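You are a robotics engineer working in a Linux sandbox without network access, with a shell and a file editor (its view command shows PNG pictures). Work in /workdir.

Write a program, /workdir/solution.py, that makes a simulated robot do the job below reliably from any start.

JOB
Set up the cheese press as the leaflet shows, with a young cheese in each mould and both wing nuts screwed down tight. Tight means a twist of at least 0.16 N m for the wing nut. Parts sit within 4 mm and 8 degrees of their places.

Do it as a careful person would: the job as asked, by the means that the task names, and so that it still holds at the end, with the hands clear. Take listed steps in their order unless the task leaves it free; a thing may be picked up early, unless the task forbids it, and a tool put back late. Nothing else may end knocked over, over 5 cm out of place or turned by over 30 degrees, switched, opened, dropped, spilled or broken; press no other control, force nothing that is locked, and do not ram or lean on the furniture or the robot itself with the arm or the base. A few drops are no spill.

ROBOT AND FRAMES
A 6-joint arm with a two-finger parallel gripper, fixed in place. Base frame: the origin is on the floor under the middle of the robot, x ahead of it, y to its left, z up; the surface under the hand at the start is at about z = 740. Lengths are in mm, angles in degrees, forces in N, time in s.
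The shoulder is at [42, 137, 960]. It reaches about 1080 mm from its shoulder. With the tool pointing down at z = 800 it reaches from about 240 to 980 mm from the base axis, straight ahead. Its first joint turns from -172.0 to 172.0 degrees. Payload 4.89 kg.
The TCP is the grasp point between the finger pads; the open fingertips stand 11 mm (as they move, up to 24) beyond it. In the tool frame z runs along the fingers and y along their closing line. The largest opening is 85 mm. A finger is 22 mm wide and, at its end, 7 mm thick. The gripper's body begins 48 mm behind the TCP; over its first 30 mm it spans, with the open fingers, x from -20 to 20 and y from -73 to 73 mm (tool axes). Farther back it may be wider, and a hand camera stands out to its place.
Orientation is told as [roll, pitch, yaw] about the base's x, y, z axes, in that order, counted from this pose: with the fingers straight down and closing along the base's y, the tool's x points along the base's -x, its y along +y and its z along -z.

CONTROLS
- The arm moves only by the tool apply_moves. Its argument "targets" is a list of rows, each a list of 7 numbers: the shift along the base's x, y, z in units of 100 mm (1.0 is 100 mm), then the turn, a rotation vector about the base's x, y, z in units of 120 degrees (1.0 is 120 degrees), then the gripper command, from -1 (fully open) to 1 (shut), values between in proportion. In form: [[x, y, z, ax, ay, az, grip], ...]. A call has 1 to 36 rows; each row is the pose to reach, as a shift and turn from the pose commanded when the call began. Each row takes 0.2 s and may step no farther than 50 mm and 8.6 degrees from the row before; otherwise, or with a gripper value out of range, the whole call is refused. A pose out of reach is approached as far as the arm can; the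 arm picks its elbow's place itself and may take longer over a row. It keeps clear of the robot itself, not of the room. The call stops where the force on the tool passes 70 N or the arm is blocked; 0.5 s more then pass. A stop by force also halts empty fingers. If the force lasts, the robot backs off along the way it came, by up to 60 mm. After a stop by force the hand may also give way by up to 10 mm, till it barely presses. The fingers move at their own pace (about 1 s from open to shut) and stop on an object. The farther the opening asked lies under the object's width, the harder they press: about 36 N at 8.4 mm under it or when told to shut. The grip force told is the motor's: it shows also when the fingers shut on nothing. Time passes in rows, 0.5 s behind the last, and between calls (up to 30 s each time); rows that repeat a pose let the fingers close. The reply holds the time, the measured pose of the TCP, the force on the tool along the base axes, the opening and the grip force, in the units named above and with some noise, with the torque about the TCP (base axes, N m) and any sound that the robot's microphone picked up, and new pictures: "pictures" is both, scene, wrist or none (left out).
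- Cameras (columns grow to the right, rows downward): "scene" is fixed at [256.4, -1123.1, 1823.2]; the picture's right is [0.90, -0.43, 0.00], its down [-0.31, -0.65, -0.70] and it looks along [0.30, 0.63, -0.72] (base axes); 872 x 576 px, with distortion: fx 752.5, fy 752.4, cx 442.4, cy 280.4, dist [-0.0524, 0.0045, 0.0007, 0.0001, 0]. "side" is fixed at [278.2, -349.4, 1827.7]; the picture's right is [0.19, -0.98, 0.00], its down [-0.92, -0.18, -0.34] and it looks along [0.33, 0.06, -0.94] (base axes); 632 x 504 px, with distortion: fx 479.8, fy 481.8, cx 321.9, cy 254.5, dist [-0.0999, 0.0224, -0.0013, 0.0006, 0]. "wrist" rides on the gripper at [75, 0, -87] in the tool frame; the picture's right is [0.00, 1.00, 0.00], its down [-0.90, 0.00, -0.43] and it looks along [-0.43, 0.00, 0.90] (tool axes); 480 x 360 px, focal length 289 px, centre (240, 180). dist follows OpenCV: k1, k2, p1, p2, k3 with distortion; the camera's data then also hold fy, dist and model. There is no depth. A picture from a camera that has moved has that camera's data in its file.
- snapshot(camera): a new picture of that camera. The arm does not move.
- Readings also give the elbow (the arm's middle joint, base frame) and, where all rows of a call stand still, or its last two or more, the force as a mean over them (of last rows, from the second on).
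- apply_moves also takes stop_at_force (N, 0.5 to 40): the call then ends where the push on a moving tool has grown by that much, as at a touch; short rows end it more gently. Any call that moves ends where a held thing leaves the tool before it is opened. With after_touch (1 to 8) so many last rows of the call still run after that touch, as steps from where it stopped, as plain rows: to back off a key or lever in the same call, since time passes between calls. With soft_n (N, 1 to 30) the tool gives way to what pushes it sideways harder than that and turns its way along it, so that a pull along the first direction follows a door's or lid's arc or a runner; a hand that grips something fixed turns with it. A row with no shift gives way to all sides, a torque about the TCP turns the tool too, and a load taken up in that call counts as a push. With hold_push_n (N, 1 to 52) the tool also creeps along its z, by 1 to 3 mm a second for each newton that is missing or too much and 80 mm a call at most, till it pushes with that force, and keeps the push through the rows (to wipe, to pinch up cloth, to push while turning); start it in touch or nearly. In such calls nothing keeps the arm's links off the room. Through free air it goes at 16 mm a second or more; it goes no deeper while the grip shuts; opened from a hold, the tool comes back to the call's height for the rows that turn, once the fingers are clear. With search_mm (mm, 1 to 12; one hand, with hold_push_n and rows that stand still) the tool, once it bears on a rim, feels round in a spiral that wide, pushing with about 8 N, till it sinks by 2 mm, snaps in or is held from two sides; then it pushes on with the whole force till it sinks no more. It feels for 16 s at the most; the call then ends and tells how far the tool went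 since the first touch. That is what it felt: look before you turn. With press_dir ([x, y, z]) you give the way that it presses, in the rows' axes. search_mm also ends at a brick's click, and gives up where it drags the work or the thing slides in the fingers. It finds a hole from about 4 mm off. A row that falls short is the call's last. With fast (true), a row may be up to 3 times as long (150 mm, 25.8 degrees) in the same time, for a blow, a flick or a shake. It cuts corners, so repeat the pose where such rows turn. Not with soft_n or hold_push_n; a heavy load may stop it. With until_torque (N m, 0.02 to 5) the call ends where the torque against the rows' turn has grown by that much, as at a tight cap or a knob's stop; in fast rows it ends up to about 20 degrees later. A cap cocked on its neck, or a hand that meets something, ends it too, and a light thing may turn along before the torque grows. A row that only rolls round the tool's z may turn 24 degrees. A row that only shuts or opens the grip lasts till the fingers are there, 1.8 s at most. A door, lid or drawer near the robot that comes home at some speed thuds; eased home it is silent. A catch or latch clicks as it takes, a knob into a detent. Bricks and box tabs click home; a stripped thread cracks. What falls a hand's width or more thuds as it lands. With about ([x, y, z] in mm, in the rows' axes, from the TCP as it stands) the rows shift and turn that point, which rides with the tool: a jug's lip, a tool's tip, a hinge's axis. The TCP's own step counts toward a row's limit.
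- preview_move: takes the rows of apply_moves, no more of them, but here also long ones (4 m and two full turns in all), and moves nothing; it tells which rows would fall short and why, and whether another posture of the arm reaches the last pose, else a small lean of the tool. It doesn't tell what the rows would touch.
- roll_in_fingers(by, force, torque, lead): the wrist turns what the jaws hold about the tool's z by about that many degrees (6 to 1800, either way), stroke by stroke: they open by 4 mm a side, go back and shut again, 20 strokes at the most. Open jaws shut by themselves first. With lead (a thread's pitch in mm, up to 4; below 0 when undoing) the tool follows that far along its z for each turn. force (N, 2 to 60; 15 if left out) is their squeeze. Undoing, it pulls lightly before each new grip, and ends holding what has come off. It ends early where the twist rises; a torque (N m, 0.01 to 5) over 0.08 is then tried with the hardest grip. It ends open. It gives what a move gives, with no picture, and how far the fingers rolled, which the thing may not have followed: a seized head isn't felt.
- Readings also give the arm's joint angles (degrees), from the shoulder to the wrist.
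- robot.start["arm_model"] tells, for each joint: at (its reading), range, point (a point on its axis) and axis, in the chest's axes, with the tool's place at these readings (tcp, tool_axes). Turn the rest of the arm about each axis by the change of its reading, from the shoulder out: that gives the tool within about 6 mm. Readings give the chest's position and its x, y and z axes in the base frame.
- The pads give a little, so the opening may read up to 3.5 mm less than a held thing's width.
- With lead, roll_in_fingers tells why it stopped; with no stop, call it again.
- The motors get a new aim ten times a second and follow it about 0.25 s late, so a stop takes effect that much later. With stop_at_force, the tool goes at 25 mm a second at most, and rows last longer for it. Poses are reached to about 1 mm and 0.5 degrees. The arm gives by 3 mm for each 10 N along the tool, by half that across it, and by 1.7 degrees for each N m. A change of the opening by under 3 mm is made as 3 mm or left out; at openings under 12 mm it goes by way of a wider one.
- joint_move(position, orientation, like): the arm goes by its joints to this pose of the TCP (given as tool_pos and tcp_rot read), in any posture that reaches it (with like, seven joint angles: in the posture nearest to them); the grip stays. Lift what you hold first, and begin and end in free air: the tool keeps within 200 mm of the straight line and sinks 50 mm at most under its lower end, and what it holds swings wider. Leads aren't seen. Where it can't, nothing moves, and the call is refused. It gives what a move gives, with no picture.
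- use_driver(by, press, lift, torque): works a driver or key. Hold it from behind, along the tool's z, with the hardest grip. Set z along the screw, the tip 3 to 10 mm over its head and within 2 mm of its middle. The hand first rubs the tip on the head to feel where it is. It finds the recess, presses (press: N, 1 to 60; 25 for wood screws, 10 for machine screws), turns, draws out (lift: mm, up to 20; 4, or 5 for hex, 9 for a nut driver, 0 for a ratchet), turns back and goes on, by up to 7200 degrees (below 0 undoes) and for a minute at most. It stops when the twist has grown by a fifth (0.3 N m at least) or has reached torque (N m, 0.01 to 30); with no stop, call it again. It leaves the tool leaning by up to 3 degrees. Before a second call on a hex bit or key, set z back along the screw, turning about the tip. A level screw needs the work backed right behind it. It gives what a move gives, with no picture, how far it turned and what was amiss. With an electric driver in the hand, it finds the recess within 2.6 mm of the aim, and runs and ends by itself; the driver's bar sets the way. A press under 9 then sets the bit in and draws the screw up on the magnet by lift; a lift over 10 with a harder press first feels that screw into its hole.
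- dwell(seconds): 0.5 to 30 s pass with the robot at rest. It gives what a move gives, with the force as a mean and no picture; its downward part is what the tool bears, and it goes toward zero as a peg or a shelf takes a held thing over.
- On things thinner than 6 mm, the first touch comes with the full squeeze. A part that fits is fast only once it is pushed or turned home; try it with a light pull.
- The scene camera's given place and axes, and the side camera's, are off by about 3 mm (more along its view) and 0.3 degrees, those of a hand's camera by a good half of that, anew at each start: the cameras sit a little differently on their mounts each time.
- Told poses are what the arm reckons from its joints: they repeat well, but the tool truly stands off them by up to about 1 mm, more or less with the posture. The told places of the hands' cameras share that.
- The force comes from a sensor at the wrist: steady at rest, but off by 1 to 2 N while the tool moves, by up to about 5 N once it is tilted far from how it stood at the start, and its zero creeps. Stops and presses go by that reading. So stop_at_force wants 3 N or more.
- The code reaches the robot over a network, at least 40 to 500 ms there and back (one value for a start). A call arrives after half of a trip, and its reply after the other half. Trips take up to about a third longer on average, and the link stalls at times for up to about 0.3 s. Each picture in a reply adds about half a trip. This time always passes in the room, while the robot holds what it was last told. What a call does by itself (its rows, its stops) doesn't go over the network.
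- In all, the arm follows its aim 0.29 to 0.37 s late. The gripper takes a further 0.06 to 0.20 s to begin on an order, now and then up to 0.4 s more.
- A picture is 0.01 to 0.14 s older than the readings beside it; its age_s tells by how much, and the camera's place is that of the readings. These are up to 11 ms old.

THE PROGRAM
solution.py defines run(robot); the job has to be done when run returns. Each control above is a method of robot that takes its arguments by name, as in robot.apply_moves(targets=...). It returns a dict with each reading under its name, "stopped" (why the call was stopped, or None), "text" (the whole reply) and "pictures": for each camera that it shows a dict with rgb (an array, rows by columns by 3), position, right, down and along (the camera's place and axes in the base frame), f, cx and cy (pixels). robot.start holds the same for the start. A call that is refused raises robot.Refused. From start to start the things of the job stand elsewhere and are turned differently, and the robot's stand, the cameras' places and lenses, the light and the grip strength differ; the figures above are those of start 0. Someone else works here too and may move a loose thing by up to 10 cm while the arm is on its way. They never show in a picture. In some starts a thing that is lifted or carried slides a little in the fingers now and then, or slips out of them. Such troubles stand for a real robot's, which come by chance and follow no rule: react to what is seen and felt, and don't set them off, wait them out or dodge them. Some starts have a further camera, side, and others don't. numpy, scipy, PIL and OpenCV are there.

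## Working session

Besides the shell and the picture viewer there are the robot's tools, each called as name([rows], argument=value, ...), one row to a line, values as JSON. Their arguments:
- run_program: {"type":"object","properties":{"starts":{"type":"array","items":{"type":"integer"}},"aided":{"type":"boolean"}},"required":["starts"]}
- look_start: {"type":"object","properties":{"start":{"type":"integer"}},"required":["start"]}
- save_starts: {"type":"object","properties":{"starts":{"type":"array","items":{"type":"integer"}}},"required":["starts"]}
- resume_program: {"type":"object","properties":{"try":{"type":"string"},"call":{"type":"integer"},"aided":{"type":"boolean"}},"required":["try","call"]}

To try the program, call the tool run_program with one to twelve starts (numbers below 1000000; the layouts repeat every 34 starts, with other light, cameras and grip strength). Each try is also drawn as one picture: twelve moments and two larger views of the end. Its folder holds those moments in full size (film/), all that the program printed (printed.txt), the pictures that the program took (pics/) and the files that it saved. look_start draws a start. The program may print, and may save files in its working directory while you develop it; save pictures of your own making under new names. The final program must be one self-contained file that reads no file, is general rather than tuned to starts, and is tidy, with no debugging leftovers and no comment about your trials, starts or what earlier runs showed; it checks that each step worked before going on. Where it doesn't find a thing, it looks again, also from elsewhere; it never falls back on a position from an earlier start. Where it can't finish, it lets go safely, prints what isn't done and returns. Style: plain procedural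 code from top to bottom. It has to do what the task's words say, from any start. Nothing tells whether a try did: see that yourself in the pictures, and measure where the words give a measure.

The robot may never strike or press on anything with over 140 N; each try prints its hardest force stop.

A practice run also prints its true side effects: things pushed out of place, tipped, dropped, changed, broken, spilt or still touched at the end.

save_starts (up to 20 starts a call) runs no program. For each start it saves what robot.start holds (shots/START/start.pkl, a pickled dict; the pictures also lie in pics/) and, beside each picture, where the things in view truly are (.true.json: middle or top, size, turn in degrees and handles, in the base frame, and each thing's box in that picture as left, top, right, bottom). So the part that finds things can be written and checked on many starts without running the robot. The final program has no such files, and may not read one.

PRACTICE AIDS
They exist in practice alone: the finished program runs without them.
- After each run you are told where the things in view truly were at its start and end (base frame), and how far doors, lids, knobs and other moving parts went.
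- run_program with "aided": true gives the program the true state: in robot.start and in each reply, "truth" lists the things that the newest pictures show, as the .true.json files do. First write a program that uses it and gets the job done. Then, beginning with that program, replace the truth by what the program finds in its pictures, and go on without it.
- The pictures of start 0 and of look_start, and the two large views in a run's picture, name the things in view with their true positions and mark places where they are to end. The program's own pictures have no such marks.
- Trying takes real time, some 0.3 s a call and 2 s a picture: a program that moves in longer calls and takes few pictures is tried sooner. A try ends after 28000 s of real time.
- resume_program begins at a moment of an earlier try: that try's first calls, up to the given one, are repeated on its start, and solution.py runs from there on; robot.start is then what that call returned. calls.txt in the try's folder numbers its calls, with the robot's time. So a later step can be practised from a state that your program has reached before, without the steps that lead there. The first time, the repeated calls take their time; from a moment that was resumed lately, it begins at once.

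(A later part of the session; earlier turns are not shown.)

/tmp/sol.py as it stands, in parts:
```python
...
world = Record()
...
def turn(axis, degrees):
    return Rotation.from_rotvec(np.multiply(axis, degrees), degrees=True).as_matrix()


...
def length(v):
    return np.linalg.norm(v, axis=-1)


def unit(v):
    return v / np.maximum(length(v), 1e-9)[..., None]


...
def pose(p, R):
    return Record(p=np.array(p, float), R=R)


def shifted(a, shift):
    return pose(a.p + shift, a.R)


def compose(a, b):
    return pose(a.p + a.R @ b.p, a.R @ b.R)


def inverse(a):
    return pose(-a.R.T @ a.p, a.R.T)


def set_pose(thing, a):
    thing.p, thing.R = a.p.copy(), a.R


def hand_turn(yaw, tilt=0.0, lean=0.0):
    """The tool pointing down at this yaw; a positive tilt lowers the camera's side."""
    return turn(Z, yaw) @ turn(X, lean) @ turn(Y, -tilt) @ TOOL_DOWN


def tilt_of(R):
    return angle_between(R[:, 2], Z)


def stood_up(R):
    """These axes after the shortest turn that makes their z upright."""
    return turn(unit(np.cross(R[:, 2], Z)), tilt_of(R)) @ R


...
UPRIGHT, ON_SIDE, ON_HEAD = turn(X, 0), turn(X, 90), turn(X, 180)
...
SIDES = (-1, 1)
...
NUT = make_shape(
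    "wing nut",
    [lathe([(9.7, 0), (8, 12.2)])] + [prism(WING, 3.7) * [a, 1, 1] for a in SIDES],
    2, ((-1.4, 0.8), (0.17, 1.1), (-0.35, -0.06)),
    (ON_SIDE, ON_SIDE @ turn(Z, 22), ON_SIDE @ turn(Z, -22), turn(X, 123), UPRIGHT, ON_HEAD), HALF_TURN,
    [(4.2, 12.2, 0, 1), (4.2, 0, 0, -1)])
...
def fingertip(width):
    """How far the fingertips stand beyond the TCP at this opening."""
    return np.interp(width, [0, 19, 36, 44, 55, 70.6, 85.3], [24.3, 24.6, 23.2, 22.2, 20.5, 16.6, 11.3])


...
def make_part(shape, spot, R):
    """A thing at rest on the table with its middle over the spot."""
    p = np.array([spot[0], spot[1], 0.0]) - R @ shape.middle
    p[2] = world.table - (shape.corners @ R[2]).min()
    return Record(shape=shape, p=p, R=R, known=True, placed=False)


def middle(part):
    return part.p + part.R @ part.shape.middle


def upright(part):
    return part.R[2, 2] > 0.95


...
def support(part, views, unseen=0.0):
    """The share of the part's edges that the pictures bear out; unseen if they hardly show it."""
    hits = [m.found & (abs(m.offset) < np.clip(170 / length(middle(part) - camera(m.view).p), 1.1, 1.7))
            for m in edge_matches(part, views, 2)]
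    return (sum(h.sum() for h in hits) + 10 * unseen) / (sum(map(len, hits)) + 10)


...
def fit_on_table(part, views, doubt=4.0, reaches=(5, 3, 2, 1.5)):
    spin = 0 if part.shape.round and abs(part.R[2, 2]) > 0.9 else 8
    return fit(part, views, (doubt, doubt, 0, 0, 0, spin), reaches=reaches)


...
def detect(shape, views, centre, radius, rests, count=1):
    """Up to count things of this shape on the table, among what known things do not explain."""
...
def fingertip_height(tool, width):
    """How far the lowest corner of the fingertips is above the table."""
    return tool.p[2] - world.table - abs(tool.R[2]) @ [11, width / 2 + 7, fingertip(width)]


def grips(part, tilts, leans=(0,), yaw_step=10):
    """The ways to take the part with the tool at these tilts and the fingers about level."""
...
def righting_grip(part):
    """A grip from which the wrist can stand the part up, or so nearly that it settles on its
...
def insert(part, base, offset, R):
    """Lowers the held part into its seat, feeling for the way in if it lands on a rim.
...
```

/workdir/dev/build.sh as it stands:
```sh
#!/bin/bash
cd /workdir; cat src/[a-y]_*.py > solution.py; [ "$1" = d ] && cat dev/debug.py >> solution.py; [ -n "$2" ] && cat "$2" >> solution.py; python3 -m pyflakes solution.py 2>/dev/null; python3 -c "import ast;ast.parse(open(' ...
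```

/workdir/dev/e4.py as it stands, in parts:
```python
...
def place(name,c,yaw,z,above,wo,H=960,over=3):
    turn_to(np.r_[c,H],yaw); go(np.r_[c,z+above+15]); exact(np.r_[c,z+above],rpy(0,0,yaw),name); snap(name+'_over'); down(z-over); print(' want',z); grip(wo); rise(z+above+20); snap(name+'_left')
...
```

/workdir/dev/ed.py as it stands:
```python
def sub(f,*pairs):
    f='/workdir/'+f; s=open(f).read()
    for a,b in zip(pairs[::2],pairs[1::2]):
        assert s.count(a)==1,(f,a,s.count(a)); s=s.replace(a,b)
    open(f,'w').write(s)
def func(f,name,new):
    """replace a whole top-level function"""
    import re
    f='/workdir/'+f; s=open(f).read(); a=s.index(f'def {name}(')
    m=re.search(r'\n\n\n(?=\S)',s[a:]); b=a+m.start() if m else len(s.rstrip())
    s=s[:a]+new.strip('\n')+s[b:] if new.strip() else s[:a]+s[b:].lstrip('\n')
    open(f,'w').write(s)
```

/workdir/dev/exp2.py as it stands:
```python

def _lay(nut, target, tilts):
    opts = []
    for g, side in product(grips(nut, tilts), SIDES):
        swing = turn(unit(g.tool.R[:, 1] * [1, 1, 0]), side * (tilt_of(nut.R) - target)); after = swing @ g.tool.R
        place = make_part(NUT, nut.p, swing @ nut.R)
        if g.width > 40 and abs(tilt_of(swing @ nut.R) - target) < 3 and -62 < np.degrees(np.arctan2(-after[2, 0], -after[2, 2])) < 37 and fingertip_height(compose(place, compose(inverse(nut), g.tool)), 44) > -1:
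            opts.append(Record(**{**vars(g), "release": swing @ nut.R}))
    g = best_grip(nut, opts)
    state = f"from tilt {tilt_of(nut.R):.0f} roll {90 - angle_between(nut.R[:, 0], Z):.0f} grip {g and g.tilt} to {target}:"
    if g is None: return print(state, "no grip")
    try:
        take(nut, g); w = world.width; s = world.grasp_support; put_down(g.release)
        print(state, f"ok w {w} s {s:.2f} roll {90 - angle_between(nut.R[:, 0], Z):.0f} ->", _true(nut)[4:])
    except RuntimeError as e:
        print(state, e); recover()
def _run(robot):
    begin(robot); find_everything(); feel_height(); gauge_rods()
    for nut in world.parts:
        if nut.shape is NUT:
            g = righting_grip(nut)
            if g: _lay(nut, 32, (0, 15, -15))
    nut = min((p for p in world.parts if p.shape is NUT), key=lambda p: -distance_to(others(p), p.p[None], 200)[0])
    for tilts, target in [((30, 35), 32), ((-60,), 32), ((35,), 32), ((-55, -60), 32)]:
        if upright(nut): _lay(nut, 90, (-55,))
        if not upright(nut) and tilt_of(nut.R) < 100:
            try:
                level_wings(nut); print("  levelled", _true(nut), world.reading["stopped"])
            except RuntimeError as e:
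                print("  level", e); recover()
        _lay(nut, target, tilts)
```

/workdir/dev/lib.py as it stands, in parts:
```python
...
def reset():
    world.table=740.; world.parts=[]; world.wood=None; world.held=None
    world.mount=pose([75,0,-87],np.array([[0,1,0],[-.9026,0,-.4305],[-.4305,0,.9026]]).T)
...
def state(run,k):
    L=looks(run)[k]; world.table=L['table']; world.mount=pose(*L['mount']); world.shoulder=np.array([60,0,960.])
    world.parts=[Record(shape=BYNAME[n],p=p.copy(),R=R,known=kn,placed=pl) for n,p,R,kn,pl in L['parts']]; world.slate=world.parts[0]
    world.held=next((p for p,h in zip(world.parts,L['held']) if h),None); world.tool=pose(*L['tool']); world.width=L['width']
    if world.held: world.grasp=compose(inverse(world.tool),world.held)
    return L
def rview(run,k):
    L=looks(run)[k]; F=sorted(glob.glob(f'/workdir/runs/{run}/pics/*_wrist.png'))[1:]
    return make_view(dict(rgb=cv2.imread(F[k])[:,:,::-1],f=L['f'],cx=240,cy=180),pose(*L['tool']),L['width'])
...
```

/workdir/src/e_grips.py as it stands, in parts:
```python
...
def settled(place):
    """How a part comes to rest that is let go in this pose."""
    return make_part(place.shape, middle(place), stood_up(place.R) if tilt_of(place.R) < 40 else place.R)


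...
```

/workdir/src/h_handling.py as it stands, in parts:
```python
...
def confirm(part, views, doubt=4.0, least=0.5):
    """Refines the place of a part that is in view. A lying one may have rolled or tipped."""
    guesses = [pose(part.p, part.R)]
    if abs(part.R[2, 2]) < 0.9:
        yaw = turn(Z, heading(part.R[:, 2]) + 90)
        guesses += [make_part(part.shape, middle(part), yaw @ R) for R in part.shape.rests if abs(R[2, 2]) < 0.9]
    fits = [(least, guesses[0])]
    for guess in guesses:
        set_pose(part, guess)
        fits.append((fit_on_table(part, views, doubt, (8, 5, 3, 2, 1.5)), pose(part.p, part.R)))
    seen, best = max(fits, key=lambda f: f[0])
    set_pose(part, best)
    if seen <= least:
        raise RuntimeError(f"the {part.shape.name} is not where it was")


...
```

```bash
cd /workdir; cat > /tmp/e.py <<'EOF'
import sys; sys.path.insert(0,'dev')
from ed import *
func('src/e_grips.py','settled','''def settled(place):
    """How a part comes to rest that is let go in this pose: if it leans, it tips back about its foot."""
    R = stood_up(place.R) if tilt_of(place.R) < 40 else place.R
    foot = place.shape.corners[(place.shape.corners @ place.R[2]).argmin()]
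    return make_part(place.shape, place.p + place.R @ foot + R @ (place.shape.middle - foot), R)
''')
EOF
python3 /tmp/e.py; cd dev; cat > t11.py <<'EOF'
from lib import *
import re
for run in ['015_start7','015_start24','015_start33','015_start5']:
    L=open(f'/workdir/runs/{run}/log.txt').read().split('\n')
    for i,l in enumerate(L):
        if l.startswith('!! put_down'):
            k=int(L[i-2].split()[-1]); reset(); state(run,k-1); held=world.held; idx=[p is held for p in world.parts].index(True); R=held.R
            S=state(run,k); nut=world.parts[idx]; v=rview(run,k); world.wood=None
            t=min([t for t in S['truth'] if 'nut' in t['name']],key=lambda t:length(t['centre']-middle(nut)))
            g=settled(make_part(NUT,middle(nut),R)); out=[]
            for reaches in ((8,5,3,2,1.5),(12,8,5,3,2,1.5),(16,12,8,5,3,2,1.5)):
                set_pose(nut,g); s=fit_on_table(nut,[v],4,reaches); out.append(f'{s:.2f} e{length((middle(nut)-t["centre"])[:2]):.1f}')
            nut.known=False; t0=time.time(); f=detect(NUT,[v],middle(g),40,[UPRIGHT]); 
            print(run,k,(middle(g)-t['centre'])[:2],out,[f'{support(x,[v]):.2f} e{length((middle(x)-t["centre"])[:2]):.1f}' for x in f],f'{time.time()-t0:.1f}')
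EOF
OMP_NUM_THREADS=1 python3 t11.py
```

```text
015_start7 18 [-0.09  1.32] ['0.81 e0.9', '0.81 e0.9', '0.81 e0.9'] ['0.82 e0.9'] 0.2
015_start7 26 [-1.48  3.43] ['0.84 e0.7', '0.85 e0.7', '0.84 e0.7'] ['0.84 e0.7'] 0.2
015_start7 34 [-0.82  1.19] ['0.85 e0.5', '0.85 e0.5', '0.85 e0.5'] ['0.86 e0.5'] 0.2
015_start7 42 [ 1.47 -3.41] ['0.79 e0.7', '0.80 e0.7', '0.80 e0.7'] ['0.80 e0.7'] 0.2
015_start7 50 [-1.71  3.32] ['0.85 e0.7', '0.84 e0.7', '0.85 e0.7'] ['0.85 e0.7'] 0.2
015_start24 18 [-1.88  5.19] ['0.81 e0.8', '0.80 e0.7', '0.80 e0.7'] ['0.81 e0.7'] 0.2
015_start24 26 [ 1.28 -2.55] ['0.83 e0.6', '0.83 e0.6', '0.81 e0.6'] ['0.83 e0.6'] 0.2
015_start24 34 [-0.14 -1.89] ['0.86 e0.6', '0.87 e0.6', '0.86 e0.6'] ['0.86 e0.6'] 0.2
015_start24 42 [-1.87  2.82] ['0.84 e0.8', '0.84 e0.8', '0.84 e0.8'] ['0.84 e0.8'] 0.2
015_start24 50 [-4.45  1.69] ['0.40 e3.7', '0.83 e0.3', '0.83 e0.3'] ['0.83 e0.3'] 0.2
015_start24 58 [-1.57  1.7 ] ['0.82 e0.4', '0.82 e0.4', '0.82 e0.4'] ['0.82 e0.4'] 0.2
015_start33 18 [0.9  1.33] ['0.84 e0.6', '0.84 e0.6', '0.84 e0.6'] ['0.85 e0.6'] 0.2
015_start33 26 [-0.2 -0.5] ['0.82 e0.7', '0.83 e0.7', '0.82 e0.7'] ['0.82 e0.7'] 0.4
015_start33 40 [-2.25 -0.57] ['0.77 e0.8', '0.78 e0.8', '0.77 e0.8'] ['0.78 e0.8'] 0.2
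015_start33 48 [-3.4  -0.39] ['0.90 e0.5', '0.90 e0.5', '0.90 e0.5'] ['0.91 e0.5'] 0.2
015_start33 56 [ 2.91 -0.01] ['0.85 e0.9', '0.85 e0.9', '0.85 e0.9'] ['0.84 e0.9'] 0.2
015_start33 64 [-1.36  0.17] ['0.85 e0.3', '0.85 e0.3', '0.84 e0.3'] ['0.84 e0.3'] 0.2
015_start5 30 [ 1.54 -2.41] ['0.80 e0.7', '0.81 e0.7', '0.82 e0.7'] ['0.81 e0.7'] 0.2
015_start5 38 [ 0.23 -4.63] ['0.29 e4.2', '0.81 e0.5', '0.81 e0.6'] ['0.81 e0.6'] 0.2
015_start5 46 [0.09 0.1 ] ['0.85 e0.5', '0.85 e0.5', '0.85 e0.5'] ['0.85 e0.5'] 0.2
015_start5 54 [-1.02 -9.11] ['0.23 e5.7', '0.84 e0.9', '0.84 e0.9'] ['0.84 e0.9'] 0.2
```

```bash
cd /workdir; sed -i 's/fit_on_table(part, views, doubt, (8, 5, 3, 2, 1.5))/fit_on_table(part, views, doubt, (12, 8, 5, 3, 2, 1.5))/' src/h_handling.py; sed -i 's/, 44) > -1:/, 44) > -4:/' dev/exp2.py; dev/build.sh d dev/exp2.py; grep -v '^    [0-9]' runs/015_start5/log.txt | head -24 | cut -c1-200
```

```text
1484 solution.py
find_everything cpu 0
  detect slate [([672.5, 251.4, 740.0], 90, 0)]
search_table cpu 0
  detect leaflet []
  detect tray [([433.2, 337.1, 740.0], -2, 0)]
  detect bar [([849.8, 419.9, 740.0], 90, 0)]
  detect mould [([763.5, 484.2, 740.0], 0, 0), ([460.5, 136.9, 740.0], 0, 0)]
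  detect follower [([425.1, 460.5, 740.0], 0, 0), ([508.8, -115.3, 740.0], 0, 0)]
  detect cheese [([628.0, 22.6, 740.0], 0, 0), ([490.9, 637.1, 740.0], 0, 0)]
  detect spring [([560.2, 257.2, 740.0], 0, 0), ([628.5, -112.6, 740.0], 0, 0)]
  detect wing nut [([707.9, -59.6, 749.7], 69, 90), ([654.5, 595.9, 749.7], 25, 90)]
  detect leaflet []
  detect leaflet []
  detect leaflet []
  detect leaflet [([923.9, -48.9, 740.0], -11, 0)]
feel_height cpu 23
  fit slate v1 [4.0, 4.0, 0, 0, 0, 8] s=0.85 moved [-1.5, -0.4, 0.0] [0.0, 0.0, 0.3] at [670.9, 251.0, 740.0] err [-2.1, 1.0, 0.0] tilt 0.0/0 dyaw 0.0
  lower short 12.0
  fit slate v6 [4.0, 4.0, 0, 0, 0, 8] s=0.62 moved [1.5, -0.1, 0.0] [0.0, 0.0, 0.2] at [672.4, 250.9, 740.0] err [-0.6, 0.9, 0.0] tilt 0.0/0 dyaw 0.3
  fit slate v6 [2, 2, 0, 0.15, 0.15, 1] s=0.88 moved [0.3, -0.6, 0.0] [0.0, -0.0, -0.2] at [672.7, 250.3, 740.0] err [-0.3, 0.3, 0.0] tilt 0.0/0 dyaw 0.0
  gauge_rods mount [73.07, 0.26, -87.72] [-19.85, -20.04, 88.53] table 740.0 wall 1085
take wing nut tilt0 c0 cpu 24
  fit wing nut v1 [4.0, 4.0, 0, 0, 0, 8] s=0.69 moved [1.1, -1.2, 0.0] [0.0, -0.0, 0.0] at [655.6, 594.7, 749.7] err [-0.5, 0.5, 0.7] tilt 90.0/90 dyaw 0.3
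  fit wing nut v1 [4.0, 4.0, 0, 0, 0, 8] s=0.69 moved [1.1, -1.2, 0.0] [0.0, -0.0, 0.0] at [655.6, 594.7, 749.7] err [-0.5, 0.5, 0.7] tilt 90.0/90 dyaw 0.3
```

run_program(starts=[7,24,33,5], aided=true)

```text
start 7: the program ran to its end; ended at 213 s after 113 calls; force stops 0; side effects: none; picture: runs/016_start7/film.png
truly, at the start (base frame, mm): cheese press slate middle [679.0, 216.0, 834.0], turned -94.0 degrees; whey tray middle [453.0, 169.0, 750.0], turned 29.0 degrees; cheese mould middle [640.0, 437.0, 775.0], turned -2.0 degrees; young cheese middle [740.0, 518.0, 760.0], turned -31.0 degrees; beech follower middle [505.0, 432.0, 768.0], turned -163.0 degrees; press spring middle [605.0, 589.0, 756.0], turned -94.0 degrees; cheese mould middle [538.0, 11.0, 775.0], turned 92.0 degrees; young cheese middle [656.0, -108.0, 760.0], turned -121.0 degrees; beech follower middle [754.0, -203.0, 768.0], turned -71.0 degrees; press spring middle [687.0, 27.0, 756.0], turned -93.0 degrees; oak press bar middle [810.0, 261.0, 748.0], turned -87.0 degrees; wing nut middle [738.0, 402.0, 749.0], turned -90.0 degrees; wing nut middle [617.0, -1.0, 749.0], turned -137.0 degrees
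truly, at the end (base frame, mm): cheese press slate middle [679.0, 216.0, 834.0], turned -94.0 degrees; whey tray middle [453.0, 169.0, 750.0], turned 29.0 degrees; cheese mould middle [640.0, 437.0, 775.0], turned -2.0 degrees; young cheese middle [740.0, 518.0, 760.0], turned -31.0 degrees; beech follower middle [505.0, 432.0, 768.0], turned -163.0 degrees; press spring middle [605.0, 589.0, 756.0], turned -94.0 degrees; cheese mould middle [538.0, 11.0, 775.0], turned 92.0 degrees; young cheese middle [656.0, -108.0, 760.0], turned -121.0 degrees; beech follower middle [754.0, -203.0, 768.0], turned -71.0 degrees; press spring middle [687.0, 27.0, 756.0], turned -93.0 degrees; oak press bar middle [810.0, 261.0, 748.0], turned -87.0 degrees; wing nut middle [554.0, 333.0, 751.0], turned -179.0 degrees; wing nut middle [746.0, -50.0, 751.0], turned -138.0 degrees; cheese press leaflet middle [932.0, -163.0, 873.0], turned -92.0 degrees
from tilt 90 roll 0 grip 0 to 32: ok w 44.0 s 0.78 roll 0 -> [-0.1, -0.4, 0.1] tilt 0.0/0 dyaw -0.7
from tilt 90 roll 0 grip 0 to 32: ok w 43.7 s 0.84 roll 0 -> [-0.3, -0.7, 0.1] tilt 0.0/0 dyaw -0.7
from tilt 0 roll 0 grip None to 90: no grip
from tilt 0 roll 0 grip 30 to 32: the wing nut is not where it was
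from tilt 0 roll 0 grip None to 90: no grip
from tilt 0 roll 0 grip -60 to 32: ok w 44.0 s 0.75 roll 0 -> [-0.4, 0.2, 0.1] tilt 0.0/0 dyaw 0.3
from tilt 0 roll 0 grip None to 90: no grip
from tilt 0 roll 0 grip 35 to 32: ok w 44.0 s 0.75 roll -0 -> [-0.6, 0.2, 0.1] tilt 0.0/0 dyaw 0.1
from tilt 0 roll -0 grip None to 90: no grip
from tilt 0 roll -0 grip None to 32: no grip
sim 212.8 cpu 18

start 24: the program ran to its end; ended at 248 s after 122 calls; force stops 0; side effects: none; picture: runs/016_start24/film.png
truly, at the start (base frame, mm): cheese press slate middle [685.0, 274.0, 834.0], turned 88.0 degrees; whey tray middle [421.0, -152.0, 750.0], turned -10.0 degrees; cheese mould middle [563.0, 351.0, 775.0], turned -105.0 degrees; young cheese middle [523.0, 177.0, 760.0], turned -175.0 degrees; beech follower middle [639.0, 500.0, 768.0], turned -85.0 degrees; press spring middle [721.0, 512.0, 756.0], turned 107.0 degrees; cheese mould middle [584.0, -206.0, 775.0], turned 130.0 degrees; young cheese middle [418.0, 97.0, 760.0], turned 86.0 degrees; beech follower middle [473.0, 18.0, 768.0], turned -147.0 degrees; press spring middle [773.0, -92.0, 756.0], turned -175.0 degrees; oak press bar middle [879.0, 397.0, 748.0], turned 64.0 degrees; wing nut middle [574.0, 597.0, 749.0], turned 36.0 degrees; wing nut middle [667.0, 33.0, 749.0], turned -135.0 degrees
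truly, at the end (base frame, mm): cheese press slate middle [685.0, 274.0, 834.0], turned 88.0 degrees; whey tray middle [421.0, -152.0, 750.0], turned -10.0 degrees; cheese mould middle [563.0, 351.0, 775.0], turned -105.0 degrees; young cheese middle [523.0, 177.0, 760.0], turned -175.0 degrees; beech follower middle [639.0, 500.0, 768.0], turned -85.0 degrees; press spring middle [721.0, 512.0, 756.0], turned 107.0 degrees; cheese mould middle [584.0, -206.0, 775.0], turned 130.0 degrees; young cheese middle [418.0, 97.0, 760.0], turned 86.0 degrees; beech follower middle [473.0, 18.0, 768.0], turned -147.0 degrees; press spring middle [773.0, -92.0, 756.0], turned -175.0 degrees; oak press bar middle [879.0, 397.0, 748.0], turned 64.0 degrees; wing nut middle [553.0, 455.0, 751.0], turned 51.0 degrees; wing nut middle [668.0, 21.0, 751.0], turned -115.0 degrees; cheese press leaflet middle [923.0, -44.0, 873.0], turned -85.0 degrees
from tilt 90 roll 0 grip 0 to 32: ok w 43.7 s 0.86 roll 0 -> [-0.3, 0.3, -0.7] tilt 0.0/0 dyaw -0.1
from tilt 90 roll 0 grip 0 to 32: ok w 43.7 s 0.84 roll 0 -> [-0.0, -0.7, -0.7] tilt 0.0/0 dyaw -0.2
from tilt 0 roll 0 grip None to 90: no grip
from tilt 0 roll 0 grip 30 to 32: ok w 43.9 s 0.85 roll 0 -> [0.1, 0.3, -0.7] tilt 0.0/0 dyaw -0.1
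from tilt 0 roll 0 grip None to 90: no grip
from tilt 0 roll 0 grip -60 to 32: ok w 43.9 s 0.72 roll 0 -> [-0.7, 0.4, -0.7] tilt 0.0/0 dyaw -0.3
from tilt 0 roll 0 grip None to 90: no grip
from tilt 0 roll 0 grip 35 to 32: ok w 43.9 s 0.76 roll 0 -> [-0.1, -0.3, -0.7] tilt 0.0/0 dyaw -0.3
from tilt 0 roll 0 grip None to 90: no grip
from tilt 0 roll 0 grip -55 to 32: ok w 43.9 s 0.71 roll 0 -> [-0.2, 0.0, -0.7] tilt 0.0/0 dyaw -0.1
sim 247.6 cpu 17

start 33: the program ran to its end; ended at 238 s after 121 calls; force stops 0; side effects: none; picture: runs/016_start33/film.png
truly, at the start (base frame, mm): cheese press slate middle [723.0, 250.0, 834.0], turned -90.0 degrees; whey tray middle [518.0, 369.0, 750.0], turned -175.0 degrees; cheese mould middle [714.0, 634.0, 775.0], turned 72.0 degrees; young cheese middle [527.0, 497.0, 760.0], turned 172.0 degrees; beech follower middle [671.0, 472.0, 768.0], turned -149.0 degrees; press spring middle [748.0, 457.0, 756.0], turned 2.0 degrees; cheese mould middle [517.0, -69.0, 775.0], turned 8.0 degrees; young cheese middle [615.0, 61.0, 760.0], turned -69.0 degrees; beech follower middle [531.0, 229.0, 768.0], turned -63.0 degrees; press spring middle [608.0, 256.0, 756.0], turned 127.0 degrees; oak press bar middle [830.0, 271.0, 748.0], turned -86.0 degrees; wing nut middle [853.0, 461.0, 749.0], turned -141.0 degrees; wing nut middle [683.0, -54.0, 749.0], turned 31.0 degrees
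truly, at the end (base frame, mm): cheese press slate middle [723.0, 250.0, 834.0], turned -90.0 degrees; whey tray middle [518.0, 369.0, 750.0], turned -175.0 degrees; cheese mould middle [714.0, 634.0, 775.0], turned 72.0 degrees; young cheese middle [527.0, 497.0, 760.0], turned 172.0 degrees; beech follower middle [671.0, 472.0, 768.0], turned -149.0 degrees; press spring middle [748.0, 457.0, 756.0], turned 2.0 degrees; cheese mould middle [517.0, -69.0, 775.0], turned 8.0 degrees; young cheese middle [615.0, 61.0, 760.0], turned -69.0 degrees; beech follower middle [531.0, 229.0, 768.0], turned -63.0 degrees; press spring middle [608.0, 256.0, 756.0], turned 127.0 degrees; oak press bar middle [830.0, 271.0, 748.0], turned -86.0 degrees; wing nut middle [542.0, 116.0, 751.0], turned 145.0 degrees; wing nut middle [657.0, -28.0, 751.0], turned -103.0 degrees; cheese press leaflet middle [1007.0, -78.0, 873.0], turned -93.0 degrees
from tilt 90 roll 0 grip 0 to 32: ok w 43.6 s 0.80 roll 0 -> [-0.3, 0.3, -0.6] tilt 0.0/0 dyaw 0.4
from tilt 90 roll 0 grip 0 to 32: ok w 43.6 s 0.83 roll -0 -> [-0.9, -0.8, -0.6] tilt 0.0/0 dyaw -0.1
from tilt 0 roll -0 grip None to 90: no grip
from tilt 0 roll -0 grip 30 to 32: ok w 43.6 s 0.81 roll -0 -> [-0.1, -0.0, -0.6] tilt 0.0/0 dyaw -0.2
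from tilt 0 roll -0 grip None to 90: no grip
from tilt 0 roll -0 grip -60 to 32: ok w 44.0 s 0.78 roll 0 -> [-0.4, -0.4, -0.6] tilt 0.0/0 dyaw 0.3
from tilt 0 roll 0 grip None to 90: no grip
from tilt 0 roll 0 grip 35 to 32: ok w 44.0 s 0.75 roll 0 -> [-0.7, -0.5, -0.6] tilt 0.0/0 dyaw 0.3
from tilt 0 roll 0 grip None to 90: no grip
from tilt 0 roll 0 grip -55 to 32: ok w 44.0 s 0.71 roll 0 -> [-0.6, -0.7, -0.6] tilt 0.0/0 dyaw -0.1
sim 236.9 cpu 16

start 5: the program ran to its end; ended at 222 s after 115 calls; force stops 0; side effects: none; picture: runs/016_start5/film.png
truly, at the start (base frame, mm): cheese press slate middle [673.0, 250.0, 834.0], turned -90.0 degrees; whey tray middle [434.0, 336.0, 750.0], turned -2.0 degrees; cheese mould middle [764.0, 482.0, 775.0], turned -70.0 degrees; young cheese middle [492.0, 636.0, 760.0], turned 34.0 degrees; beech follower middle [426.0, 460.0, 768.0], turned 81.0 degrees; press spring middle [561.0, 256.0, 756.0], turned 145.0 degrees; cheese mould middle [461.0, 136.0, 775.0], turned -32.0 degrees; young cheese middle [629.0, 21.0, 760.0], turned 60.0 degrees; beech follower middle [509.0, -116.0, 768.0], turned 159.0 degrees; press spring middle [630.0, -114.0, 756.0], turned -112.0 degrees; oak press bar middle [850.0, 418.0, 748.0], turned -90.0 degrees; wing nut middle [661.0, 584.0, 749.0], turned 25.0 degrees; wing nut middle [720.0, -65.0, 749.0], turned 69.0 degrees
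truly, at the end (base frame, mm): cheese press slate middle [673.0, 250.0, 834.0], turned -90.0 degrees; whey tray middle [434.0, 336.0, 750.0], turned -2.0 degrees; cheese mould middle [764.0, 482.0, 775.0], turned -70.0 degrees; young cheese middle [492.0, 636.0, 760.0], turned 34.0 degrees; beech follower middle [426.0, 460.0, 768.0], turned 81.0 degrees; press spring middle [561.0, 256.0, 756.0], turned 145.0 degrees; cheese mould middle [461.0, 136.0, 775.0], turned -32.0 degrees; young cheese middle [629.0, 21.0, 760.0], turned 60.0 degrees; beech follower middle [509.0, -116.0, 768.0], turned 159.0 degrees; press spring middle [630.0, -114.0, 756.0], turned -112.0 degrees; oak press bar middle [850.0, 418.0, 748.0], turned -90.0 degrees; wing nut middle [566.0, 500.0, 751.0], turned 87.0 degrees; wing nut middle [720.0, -65.0, 749.0], turned 69.0 degrees
from tilt 90 roll 0 grip None to 32: no grip
from tilt 90 roll 0 grip 0 to 32: ok w 43.5 s 0.78 roll -0 -> [-0.5, 0.2, 0.1] tilt 0.0/0 dyaw -0.2
from tilt 0 roll -0 grip None to 90: no grip
from tilt 0 roll -0 grip 30 to 32: ok w 44.2 s 0.80 roll -0 -> [0.2, 0.7, 0.1] tilt 0.0/0 dyaw -0.1
from tilt 0 roll -0 grip None to 90: no grip
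from tilt 0 roll -0 grip None to 32: no grip
from tilt 0 roll -0 grip None to 90: no grip
from tilt 0 roll -0 grip 35 to 32: ok w 44.2 s 0.76 roll 0 -> [-0.6, -0.2, 0.1] tilt 0.0/0 dyaw -0.2
from tilt 0 roll 0 grip None to 90: no grip
from tilt 0 roll 0 grip -55 to 32: ok w 44.2 s 0.66 roll 0 -> [-0.7, 0.4, 0.1] tilt 0.0/0 dyaw 0.0
sim 221.6 cpu 23
```

```bash
cd /workdir; python3 - <<'EOF'
s=open('dev/exp2.py').read()
s=s.replace(''' and fingertip_height(compose(place, compose(inverse(nut), g.tool)), 44) > -4:''',''' and (target == 90 or fingertip_height(compose(place, compose(inverse(nut), g.tool)), 44) > -1):
            if target == 90: g.tool = shifted(g.tool, -2.5 * g.tool.R[:, 2] + 2 * Z)''')
s=s.replace('''    for nut in world.parts:
        if nut.shape is NUT:
            g = righting_grip(nut)
            if g: _lay(nut, 32, (0, 15, -15))
''','').replace('''    for tilts, target in''','''    _lay(nut, 32, (0, 15, -15))
    for tilts, target in''').replace("_lay(nut, 90, (-55,))","_lay(nut, 90, (-55, -58, 30))").replace("        _lay(nut, target, tilts)\n","        if not upright(nut): _lay(nut, target, tilts)\n")
open('dev/exp2.py','w').write(s)
EOF
cat > dev/t12.py <<'EOF'
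from lib import *
reset(); world.shoulder=np.array([60,0,960.]); world.aim=pose([500,0,1000],hand_turn(0)); world.wall=1250
for R in (UPRIGHT,turn(X,123),ON_SIDE):
  nut=make_part(NUT,[600,0],turn(Z,80)@R); world.parts=[nut]
  for g,side,target in product(grips(nut,(-60,-55,-45,0,30,35)),SIDES,(90,32,24)):
    swing = turn(unit(g.tool.R[:, 1] * [1, 1, 0]), side * (tilt_of(nut.R) - target)); place=make_part(NUT,nut.p,swing@nut.R); after=compose(place, compose(inverse(nut), g.tool))
    a=np.degrees(np.arctan2(-after.R[2, 0], -after.R[2, 2]))
    if g.width>40 and abs(tilt_of(place.R)-target)<3 and -62<a<37 and abs(target-tilt_of(R))>50: print(round(tilt_of(R)),g.tilt,target,round(a),f'{fingertip_height(g.tool,44):.1f} {fingertip_height(after,44):.1f}',(compose(inverse(g.tool),nut).p+compose(inverse(g.tool),nut).R@g.point-[0,0,fingertip(44)]))
EOF
cd dev; python3 t12.py
```

```text
0 -60 90 30 9.2 -4.5 [-5.2  0.  -7. ]
0 -55 90 35 8.7 -5.2 [-4.91  0.   -7.  ]
0 30 90 -60 5.5 -7.2 [ 3.   0.  -9.5]
0 35 90 -55 5.6 -7.6 [ 3.44  0.   -9.5 ]
0 -60 90 30 9.2 -4.5 [-5.2  0.  -7. ]
0 -55 90 35 8.7 -5.2 [-4.91  0.   -7.  ]
0 30 90 -60 5.5 -7.2 [ 3.   0.  -9.5]
0 35 90 -55 5.6 -7.6 [ 3.44  0.   -9.5 ]
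123 -60 32 31 0.5 5.7 [-9.31 -0.   -4.62]
123 -55 32 36 0.5 5.0 [-9.19  0.   -4.  ]
123 30 32 -61 0.5 3.2 [ 7.23  0.   -2.18]
123 35 32 -56 0.5 2.7 [ 8.23  0.   -2.67]
90 -60 32 -2 1.2 13.0 [-5.2 -0.  -7. ]
90 -60 24 6 1.2 11.5 [-5.2 -0.  -7. ]
90 -55 32 3 0.7 12.3 [-4.91  0.   -7.  ]
90 -55 24 11 0.7 10.2 [-4.91  0.   -7.  ]
90 -45 32 13 0.5 10.2 [-4.62  0.   -6.63]
90 -45 24 21 0.5 8.3 [-4.62  0.   -6.63]
90 0 32 -58 0.5 5.9 [ 0.  -0.  -9.2]
90 30 32 -28 0.5 6.8 [ 4.51  0.   -6.88]
90 30 24 -36 0.5 5.4 [ 4.51  0.   -6.88]
90 35 32 -23 0.5 7.3 [ 5.11  0.   -7.11]
90 35 24 -31 0.5 5.7 [ 5.11  0.   -7.11]
```

```bash
cd /workdir; sed -i 's/(-55, -58, 30))/(-58,))/' dev/exp2.py; cat dev/exp2.py; dev/build.sh d dev/exp2.py
```

```text
def _lay(nut, target, tilts):
    opts = []
    for g, side in product(grips(nut, tilts), SIDES):
        swing = turn(unit(g.tool.R[:, 1] * [1, 1, 0]), side * (tilt_of(nut.R) - target)); after = swing @ g.tool.R
        place = make_part(NUT, nut.p, swing @ nut.R)
        if g.width > 40 and abs(tilt_of(swing @ nut.R) - target) < 3 and -62 < np.degrees(np.arctan2(-after[2, 0], -after[2, 2])) < 37 and (target == 90 or fingertip_height(compose(place, compose(inverse(nut), g.tool)), 44) > -1):
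            if target == 90: g.tool = shifted(g.tool, -2.5 * g.tool.R[:, 2] + 2 * Z)
            opts.append(Record(**{**vars(g), "release": swing @ nut.R}))
    g = best_grip(nut, opts)
    state = f"from tilt {tilt_of(nut.R):.0f} roll {90 - angle_between(nut.R[:, 0], Z):.0f} grip {g and g.tilt} to {target}:"
    if g is None: return print(state, "no grip")
    try:
        take(nut, g); w = world.width; s = world.grasp_support; put_down(g.release)
        print(state, f"ok w {w} s {s:.2f} roll {90 - angle_between(nut.R[:, 0], Z):.0f} ->", _true(nut)[4:])
    except RuntimeError as e:
        print(state, e); recover()
def _run(robot):
    begin(robot); find_everything(); feel_height(); gauge_rods()
    nut = min((p for p in world.parts if p.shape is NUT), key=lambda p: -distance_to(others(p), p.p[None], 200)[0])
    _lay(nut, 32, (0, 15, -15))
    for tilts, target in [((30, 35), 32), ((-60,), 32), ((35,), 32), ((-55, -60), 32)]:
        if upright(nut): _lay(nut, 90, (-58,))
        if not upright(nut) and tilt_of(nut.R) < 100:
            try:
                level_wings(nut); print("  levelled", _true(nut), world.reading["stopped"])
            except RuntimeError as e:
                print("  level", e); recover()
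        if not upright(nut): _lay(nut, target, tilts)
1482 solution.py
```

run_program(starts=[7,24,33,14], aided=true)

```text
start 7: the program ran to its end; ended at 260 s after 141 calls; force stops 0; side effects: none; picture: runs/017_start7/film.png
truly, at the start (base frame, mm): cheese press slate middle [679.0, 216.0, 834.0], turned -94.0 degrees; whey tray middle [453.0, 169.0, 750.0], turned 29.0 degrees; cheese mould middle [640.0, 437.0, 775.0], turned -2.0 degrees; young cheese middle [740.0, 518.0, 760.0], turned -31.0 degrees; beech follower middle [505.0, 432.0, 768.0], turned -163.0 degrees; press spring middle [605.0, 589.0, 756.0], turned -94.0 degrees; cheese mould middle [538.0, 11.0, 775.0], turned 92.0 degrees; young cheese middle [656.0, -108.0, 760.0], turned -121.0 degrees; beech follower middle [754.0, -203.0, 768.0], turned -71.0 degrees; press spring middle [687.0, 27.0, 756.0], turned -93.0 degrees; oak press bar middle [810.0, 261.0, 748.0], turned -87.0 degrees; wing nut middle [738.0, 402.0, 749.0], turned -90.0 degrees; wing nut middle [617.0, -1.0, 749.0], turned -137.0 degrees
truly, at the end (base frame, mm): cheese press slate middle [679.0, 216.0, 834.0], turned -94.0 degrees; whey tray middle [453.0, 169.0, 750.0], turned 29.0 degrees; cheese mould middle [640.0, 437.0, 775.0], turned -2.0 degrees; young cheese middle [740.0, 518.0, 760.0], turned -31.0 degrees; beech follower middle [505.0, 432.0, 768.0], turned -163.0 degrees; press spring middle [605.0, 589.0, 756.0], turned -94.0 degrees; cheese mould middle [538.0, 11.0, 775.0], turned 92.0 degrees; young cheese middle [656.0, -108.0, 760.0], turned -121.0 degrees; beech follower middle [754.0, -203.0, 768.0], turned -71.0 degrees; press spring middle [687.0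, 27.0, 756.0], turned -93.0 degrees; oak press bar middle [810.0, 261.0, 748.0], turned -87.0 degrees; wing nut middle [738.0, 402.0, 749.0], turned -90.0 degrees; wing nut middle [749.0, -59.0, 748.0], turned -81.0 degrees; cheese press leaflet middle [932.0, -163.0, 873.0], turned -92.0 degrees
from tilt 90 roll 0 grip 0 to 32: ok w 43.7 s 0.79 roll 0 -> [0.2, 0.2, 0.1] tilt 0.0/0 dyaw 0.4
from tilt 0 roll 0 grip -58 to 90: ok w 44.0 s 0.74 roll 22 -> [-0.5, 0.6, 0.5] tilt 90.0/90 dyaw -0.9
  levelled err [0.8, -0.9, -0.6] tilt 123.0/124 dyaw 0.7 None
from tilt 123 roll 0 grip 30 to 32: ok w 44.0 s 0.70 roll 0 -> [0.2, 0.9, 0.1] tilt 0.0/0 dyaw 0.5
from tilt 0 roll 0 grip -58 to 90: ok w 44.0 s 0.76 roll 22 -> [-0.3, -0.4, 0.5] tilt 90.0/90 dyaw -1.2
  levelled err [0.3, -0.1, -0.6] tilt 123.0/124 dyaw -0.5 None
from tilt 123 roll 0 grip None to 32: no grip
from tilt 123 roll 0 grip 35 to 32: ok w 44.0 s 0.63 roll 0 -> [-0.5, 0.3, 0.1] tilt 0.0/0 dyaw 0.3
from tilt 0 roll 0 grip -58 to 90: ok w 44.0 s 0.72 roll 22 -> [-0.1, 0.3, 0.5] tilt 90.0/90 dyaw -0.9
  levelled err [0.7, 0.4, -0.6] tilt 123.0/124 dyaw -0.4 None
from tilt 123 roll 0 grip None to 32: no grip
sim 259.8 cpu 20

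start 24: the program ran to its end; ended at 283 s after 141 calls; force stops 0; side effects: none; picture: runs/017_start24/film.png
truly, at the start (base frame, mm): cheese press slate middle [685.0, 274.0, 834.0], turned 88.0 degrees; whey tray middle [421.0, -152.0, 750.0], turned -10.0 degrees; cheese mould middle [563.0, 351.0, 775.0], turned -105.0 degrees; young cheese middle [523.0, 177.0, 760.0], turned -175.0 degrees; beech follower middle [639.0, 500.0, 768.0], turned -85.0 degrees; press spring middle [721.0, 512.0, 756.0], turned 107.0 degrees; cheese mould middle [584.0, -206.0, 775.0], turned 130.0 degrees; young cheese middle [418.0, 97.0, 760.0], turned 86.0 degrees; beech follower middle [473.0, 18.0, 768.0], turned -147.0 degrees; press spring middle [773.0, -92.0, 756.0], turned -175.0 degrees; oak press bar middle [879.0, 397.0, 748.0], turned 64.0 degrees; wing nut middle [574.0, 597.0, 749.0], turned 36.0 degrees; wing nut middle [667.0, 33.0, 749.0], turned -135.0 degrees
truly, at the end (base frame, mm): cheese press slate middle [685.0, 274.0, 834.0], turned 88.0 degrees; whey tray middle [421.0, -152.0, 750.0], turned -10.0 degrees; cheese mould middle [563.0, 351.0, 775.0], turned -105.0 degrees; young cheese middle [523.0, 177.0, 760.0], turned -175.0 degrees; beech follower middle [639.0, 500.0, 768.0], turned -85.0 degrees; press spring middle [721.0, 512.0, 756.0], turned 107.0 degrees; cheese mould middle [584.0, -206.0, 775.0], turned 130.0 degrees; young cheese middle [418.0, 97.0, 760.0], turned 86.0 degrees; beech follower middle [473.0, 18.0, 768.0], turned -147.0 degrees; press spring middle [773.0, -92.0, 756.0], turned -175.0 degrees; oak press bar middle [879.0, 397.0, 748.0], turned 64.0 degrees; wing nut middle [574.0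, 597.0, 749.0], turned 36.0 degrees; wing nut middle [658.0, 27.0, 748.0], turned -132.0 degrees; cheese press leaflet middle [923.0, -44.0, 873.0], turned -85.0 degrees
from tilt 90 roll 0 grip 0 to 32: ok w 43.7 s 0.87 roll -0 -> [-0.6, -0.3, -0.4] tilt 0.0/0 dyaw -0.1
from tilt 0 roll -0 grip -58 to 90: ok w 43.9 s 0.71 roll 22 -> [0.2, 0.4, -0.0] tilt 90.0/90 dyaw -0.7
  levelled err [0.0, -0.3, -1.1] tilt 123.0/124 dyaw -0.7 None
from tilt 123 roll 0 grip 30 to 32: ok w 43.9 s 0.69 roll -0 -> [-0.5, 0.4, -0.4] tilt 0.0/0 dyaw -0.3
from tilt 0 roll -0 grip -58 to 90: ok w 43.9 s 0.75 roll -22 -> [-0.6, 0.7, -0.0] tilt 90.0/90 dyaw 0.9
  levelled err [0.2, -0.7, -1.1] tilt 123.0/124 dyaw -0.5 None
from tilt 123 roll 0 grip None to 32: no grip
from tilt 123 roll 0 grip 35 to 32: ok w 43.9 s 0.72 roll 0 -> [-0.2, -0.5, -0.4] tilt 0.0/0 dyaw 0.4
from tilt 0 roll 0 grip -58 to 90: ok w 43.9 s 0.78 roll 22 -> [0.4, -0.4, -0.0] tilt 90.0/90 dyaw -1.0
  levelled err [0.1, -0.9, -1.1] tilt 123.0/124 dyaw -0.2 None
from tilt 123 roll 0 grip None to 32: no grip
sim 282.8 cpu 20

start 33: the program ran to its end; ended at 238 s after 118 calls; force stops 0; side effects: none; picture: runs/017_start33/film.png
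truly, at the start (base frame, mm): cheese press slate middle [723.0, 250.0, 834.0], turned -90.0 degrees; whey tray middle [518.0, 369.0, 750.0], turned -175.0 degrees; cheese mould middle [714.0, 634.0, 775.0], turned 72.0 degrees; young cheese middle [527.0, 497.0, 760.0], turned 172.0 degrees; beech follower middle [671.0, 472.0, 768.0], turned -149.0 degrees; press spring middle [748.0, 457.0, 756.0], turned 2.0 degrees; cheese mould middle [517.0, -69.0, 775.0], turned 8.0 degrees; young cheese middle [615.0, 61.0, 760.0], turned -69.0 degrees; beech follower middle [531.0, 229.0, 768.0], turned -63.0 degrees; press spring middle [608.0, 256.0, 756.0], turned 127.0 degrees; oak press bar middle [830.0, 271.0, 748.0], turned -86.0 degrees; wing nut middle [853.0, 461.0, 749.0], turned -141.0 degrees; wing nut middle [683.0, -54.0, 749.0], turned 31.0 degrees
truly, at the end (base frame, mm): cheese press slate middle [723.0, 250.0, 834.0], turned -90.0 degrees; whey tray middle [518.0, 369.0, 750.0], turned -175.0 degrees; cheese mould middle [714.0, 634.0, 775.0], turned 72.0 degrees; young cheese middle [527.0, 497.0, 760.0], turned 172.0 degrees; beech follower middle [671.0, 472.0, 768.0], turned -149.0 degrees; press spring middle [748.0, 457.0, 756.0], turned 2.0 degrees; cheese mould middle [517.0, -69.0, 775.0], turned 8.0 degrees; young cheese middle [615.0, 61.0, 760.0], turned -69.0 degrees; beech follower middle [531.0, 229.0, 768.0], turned -63.0 degrees; press spring middle [608.0, 256.0, 756.0], turned 127.0 degrees; oak press bar middle [830.0, 271.0, 748.0], turned -86.0 degrees; wing nut middle [853.0, 461.0, 749.0], turned -141.0 degrees; wing nut middle [646.0, -22.0, 748.0], turned -156.0 degrees; cheese press leaflet middle [1007.0, -78.0,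 873.0], turned -93.0 degrees
from tilt 90 roll 0 grip 0 to 32: ok w 43.6 s 0.84 roll -0 -> [0.2, -0.7, -0.6] tilt 0.0/0 dyaw -0.2
from tilt 0 roll -0 grip -58 to 90: ok w 44.0 s 0.76 roll 22 -> [-0.7, -0.3, -0.2] tilt 90.0/90 dyaw -1.0
  levelled err [0.2, -0.7, -1.3] tilt 123.0/124 dyaw -0.1 None
from tilt 123 roll 0 grip 30 to 32: ok w 44.0 s 0.77 roll 0 -> [-0.2, -0.0, -0.6] tilt 0.0/0 dyaw 0.2
from tilt 0 roll 0 grip -58 to 90: ok w 44.0 s 0.77 roll -22 -> [-0.9, -0.1, -0.2] tilt 90.0/90 dyaw 1.3
  levelled err [0.2, -0.4, -1.3] tilt 123.0/124 dyaw 0.7 None
from tilt 123 roll 0 grip None to 32: no grip
from tilt 123 roll 0 grip 35 to 32: the wing nut is not where it was
from tilt 123 roll 0 grip None to 32: no grip
sim 237.3 cpu 18

start 14: the program ran to its end; ended at 254 s after 142 calls; force stops 0; side effects: none; picture: runs/017_start14/film.png
truly, at the start (base frame, mm): cheese press slate middle [684.0, -6.0, 834.0], turned -86.0 degrees; whey tray middle [471.0, -71.0, 750.0], turned 4.0 degrees; cheese mould middle [516.0, 233.0, 775.0], turned 56.0 degrees; young cheese middle [686.0, 362.0, 760.0], turned 71.0 degrees; beech follower middle [539.0, 113.0, 768.0], turned 88.0 degrees; press spring middle [910.0, 136.0, 756.0], turned 160.0 degrees; cheese mould middle [552.0, -217.0, 775.0], turned -30.0 degrees; young cheese middle [666.0, -467.0, 760.0], turned -93.0 degrees; beech follower middle [608.0, -339.0, 768.0], turned 63.0 degrees; press spring middle [480.0, -344.0, 756.0], turned -173.0 degrees; oak press bar middle [799.0, -48.0, 748.0], turned -92.0 degrees; wing nut middle [435.0, 51.0, 749.0], turned 100.0 degrees; wing nut middle [918.0, -28.0, 749.0], turned 175.0 degrees
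truly, at the end (base frame, mm): cheese press slate middle [684.0, -6.0, 834.0], turned -86.0 degrees; whey tray middle [471.0, -71.0, 750.0], turned 4.0 degrees; cheese mould middle [516.0, 233.0, 775.0], turned 56.0 degrees; young cheese middle [686.0, 362.0, 760.0], turned 71.0 degrees; beech follower middle [539.0, 113.0, 768.0], turned 88.0 degrees; press spring middle [910.0, 136.0, 756.0], turned 160.0 degrees; cheese mould middle [552.0, -217.0, 775.0], turned -30.0 degrees; young cheese middle [666.0, -467.0, 760.0], turned -93.0 degrees; beech follower middle [608.0, -339.0, 768.0], turned 63.0 degrees; press spring middle [480.0, -344.0, 756.0], turned -173.0 degrees; oak press bar middle [799.0, -48.0, 748.0], turned -92.0 degrees; wing nut middle [435.0, 51.0, 749.0], turned 100.0 degrees; wing nut middle [707.0, -252.0, 748.0], turned -145.0 degrees; cheese press leaflet middle [952.0, -357.0, 873.0], turned -91.0 degrees
from tilt 90 roll 0 grip 0 to 32: ok w 43.7 s 0.84 roll 0 -> [-0.1, 0.8, 0.5] tilt 0.0/0 dyaw -0.0
from tilt 0 roll 0 grip -58 to 90: ok w 44.0 s 0.71 roll -22 -> [-0.6, 0.8, 0.9] tilt 90.0/90 dyaw 1.7
  levelled err [0.0, 0.8, -0.2] tilt 123.0/124 dyaw -0.1 None
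from tilt 123 roll 0 grip 30 to 32: ok w 44.0 s 0.77 roll -0 -> [0.7, 0.9, 0.5] tilt 0.0/0 dyaw -0.1
from tilt 0 roll -0 grip -58 to 90: ok w 44.0 s 0.69 roll -22 -> [-0.5, 1.3, 0.9] tilt 90.0/90 dyaw 2.0
  levelled err [0.0, 0.2, -0.2] tilt 123.0/124 dyaw 0.7 None
from tilt 123 roll 0 grip None to 32: no grip
from tilt 123 roll 0 grip 35 to 32: ok w 44.0 s 0.78 roll -0 -> [-0.0, 0.5, 0.5] tilt 0.0/0 dyaw -0.0
from tilt 0 roll -0 grip -58 to 90: ok w 44.0 s 0.74 roll 22 -> [-0.6, 0.7, 0.9] tilt 90.0/90 dyaw -0.1
  levelled err [-0.2, 0.3, -0.2] tilt 123.0/124 dyaw 0.4 None
from tilt 123 roll 0 grip None to 32: no grip
sim 253.8 cpu 19
```

```bash
cd /workdir; grep -B22 -A12 -m1 '^!! put_down' runs/017_start33/log.txt | cut -c1-200
```

```text
(no output)
```

```bash
cd /workdir; grep -B16 -A12 -m1 '^!! ' runs/017_start33/log.txt | cut -c1-200
```

```text
    106 t217.2 n8 [641.8, -13.6, 829.1] [-0.3, -35.0, -64.9] F [-2.1, 0.0, 0.9] T 0.2 w 56.4 0.0 
    107 LOOK 38
  fit wing nut v1 [4.0, 4.0, 0, 0, 0, 8] s=0.76 moved [0.6, -0.7, 0.0] [0.0, -0.0, 0.8] at [650.9, -31.7, 752.9] err [0.8, -1.1, -1.3] tilt 123.0/124 dyaw 1.5
  fit wing nut v1 [4.0, 4.0, 0, 0, 0, 8] s=0.55 moved [-1.0, 3.0, 0.0] [0.0, -0.0, -0.2] at [650.0, -29.7, 748.7] err [-0.7, 2.6, 0.7] tilt 90.0/124 dyaw 0.5
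  fit wing nut v1 [4.0, 4.0, 0, 0, 0, 8] s=0.40 moved [-0.5, 2.6, 0.0] [0.0, -0.0, -7.3] at [649.1, -30.7, 748.8] err [-0.3, 2.1, 0.8] tilt 90.0/124 dyaw -6.6
  fit wing nut v1 [4.0, 4.0, 0, 0, 0, 8] s=0.46 moved [-0.8, 1.5, 0.0] [0.0, 0.0, 12.8] at [652.3, -29.9, 748.8] err [-0.6, 1.1, 0.8] tilt 90.0/124 dyaw 13.5
  fit wing nut v1 [4.0, 4.0, 0, 0, 0, 8] s=0.76 moved [0.6, -0.7, 0.0] [-0.0, 0.0, 0.8] at [650.9, -31.7, 752.9] err [0.8, -1.1, -1.3] tilt 123.0/124 dyaw 1.5
    108 t219.4 n3 [642.7, -14.2, 809.3] [-0.3, -35.0, -64.4] F [-1.4, -0.4, 0.4] T 0.18 w 56.4 0.1 
    109 t222.9 n13 stop_=5 [643.0, -14.4, 763.7] [-0.3, -35.0, -64.4] F [-1.6, 0.6, 1.3] T 0.16 w 56.4 0.1 
  lower short -0.3
    110 LOOK 39
  fit wing nut v1 [1.5, 1.5, 0, 0, 0, 8] s=0.00 moved [0.0, 0.0, 0.0] [0.0, 0.0, 0.0] at [650.9, -31.7, 752.9] err [0.8, -1.1, -1.3] tilt 123.0/124 dyaw 1.5
  fit wing nut v1 [1.5, 1.5, 0, 0, 0, 8] s=0.00 moved [0.0, 0.0, 0.0] [0.0, 0.0, 0.0] at [651.7, -33.4, 748.7] err [0.8, -1.1, 0.7] tilt 90.0/124 dyaw 1.5
  fit wing nut v1 [1.5, 1.5, 0, 0, 0, 8] s=0.00 moved [0.0, 0.0, 0.0] [0.0, 0.0, 0.0] at [651.7, -33.4, 748.8] err [0.8, -1.1, 0.8] tilt 90.0/124 dyaw 1.5
  fit wing nut v1 [1.5, 1.5, 0, 0, 0, 8] s=0.00 moved [0.0, 0.0, 0.0] [0.0, 0.0, 0.0] at [651.7, -33.4, 748.8] err [0.8, -1.1, 0.8] tilt 90.0/124 dyaw 1.5
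  fit wing nut v1 [1.5, 1.5, 0, 0, 0, 8] s=0.00 moved [0.0, 0.0, 0.0] [0.0, 0.0, 0.0] at [650.9, -31.7, 752.9] err [0.8, -1.1, -1.3] tilt 123.0/124 dyaw 1.5
!! take the wing nut is not where it was
recover cpu 18
    111 t224.8 n2 [642.9, -14.4, 763.8] [-0.3, -35.0, -64.4] F [-1.4, 0.6, 1.4] T 0.14 w 56.4 0.1 
    112 t226.7 n5 [642.5, -14.1, 829.3] [-0.2, -35.1, -64.4] F [-1.8, -0.1, 1.4] T 0.19 w 56.4 0.0 
    113 t230.2 n13 [626.5, 15.6, 990.8] [0.0, -0.1, -62.1] F [-0.4, -0.2, 0.3] T -0.01 w 85.2 0.0 
    114 LOOK 40
    115 t233.8 n11 [603.1, -20.4, 990.5] [0.0, -0.1, -2.1] F [-0.2, -0.5, 0.4] T -0.01 w 85.2 0.0 
    116 LOOK 41
    117 t237.3 n11 [622.9, -58.7, 990.7] [0.2, -0.3, 57.7] F [-0.4, 0.5, -0.6] T -0.01 w 85.2 0.0 
    118 LOOK 42
```

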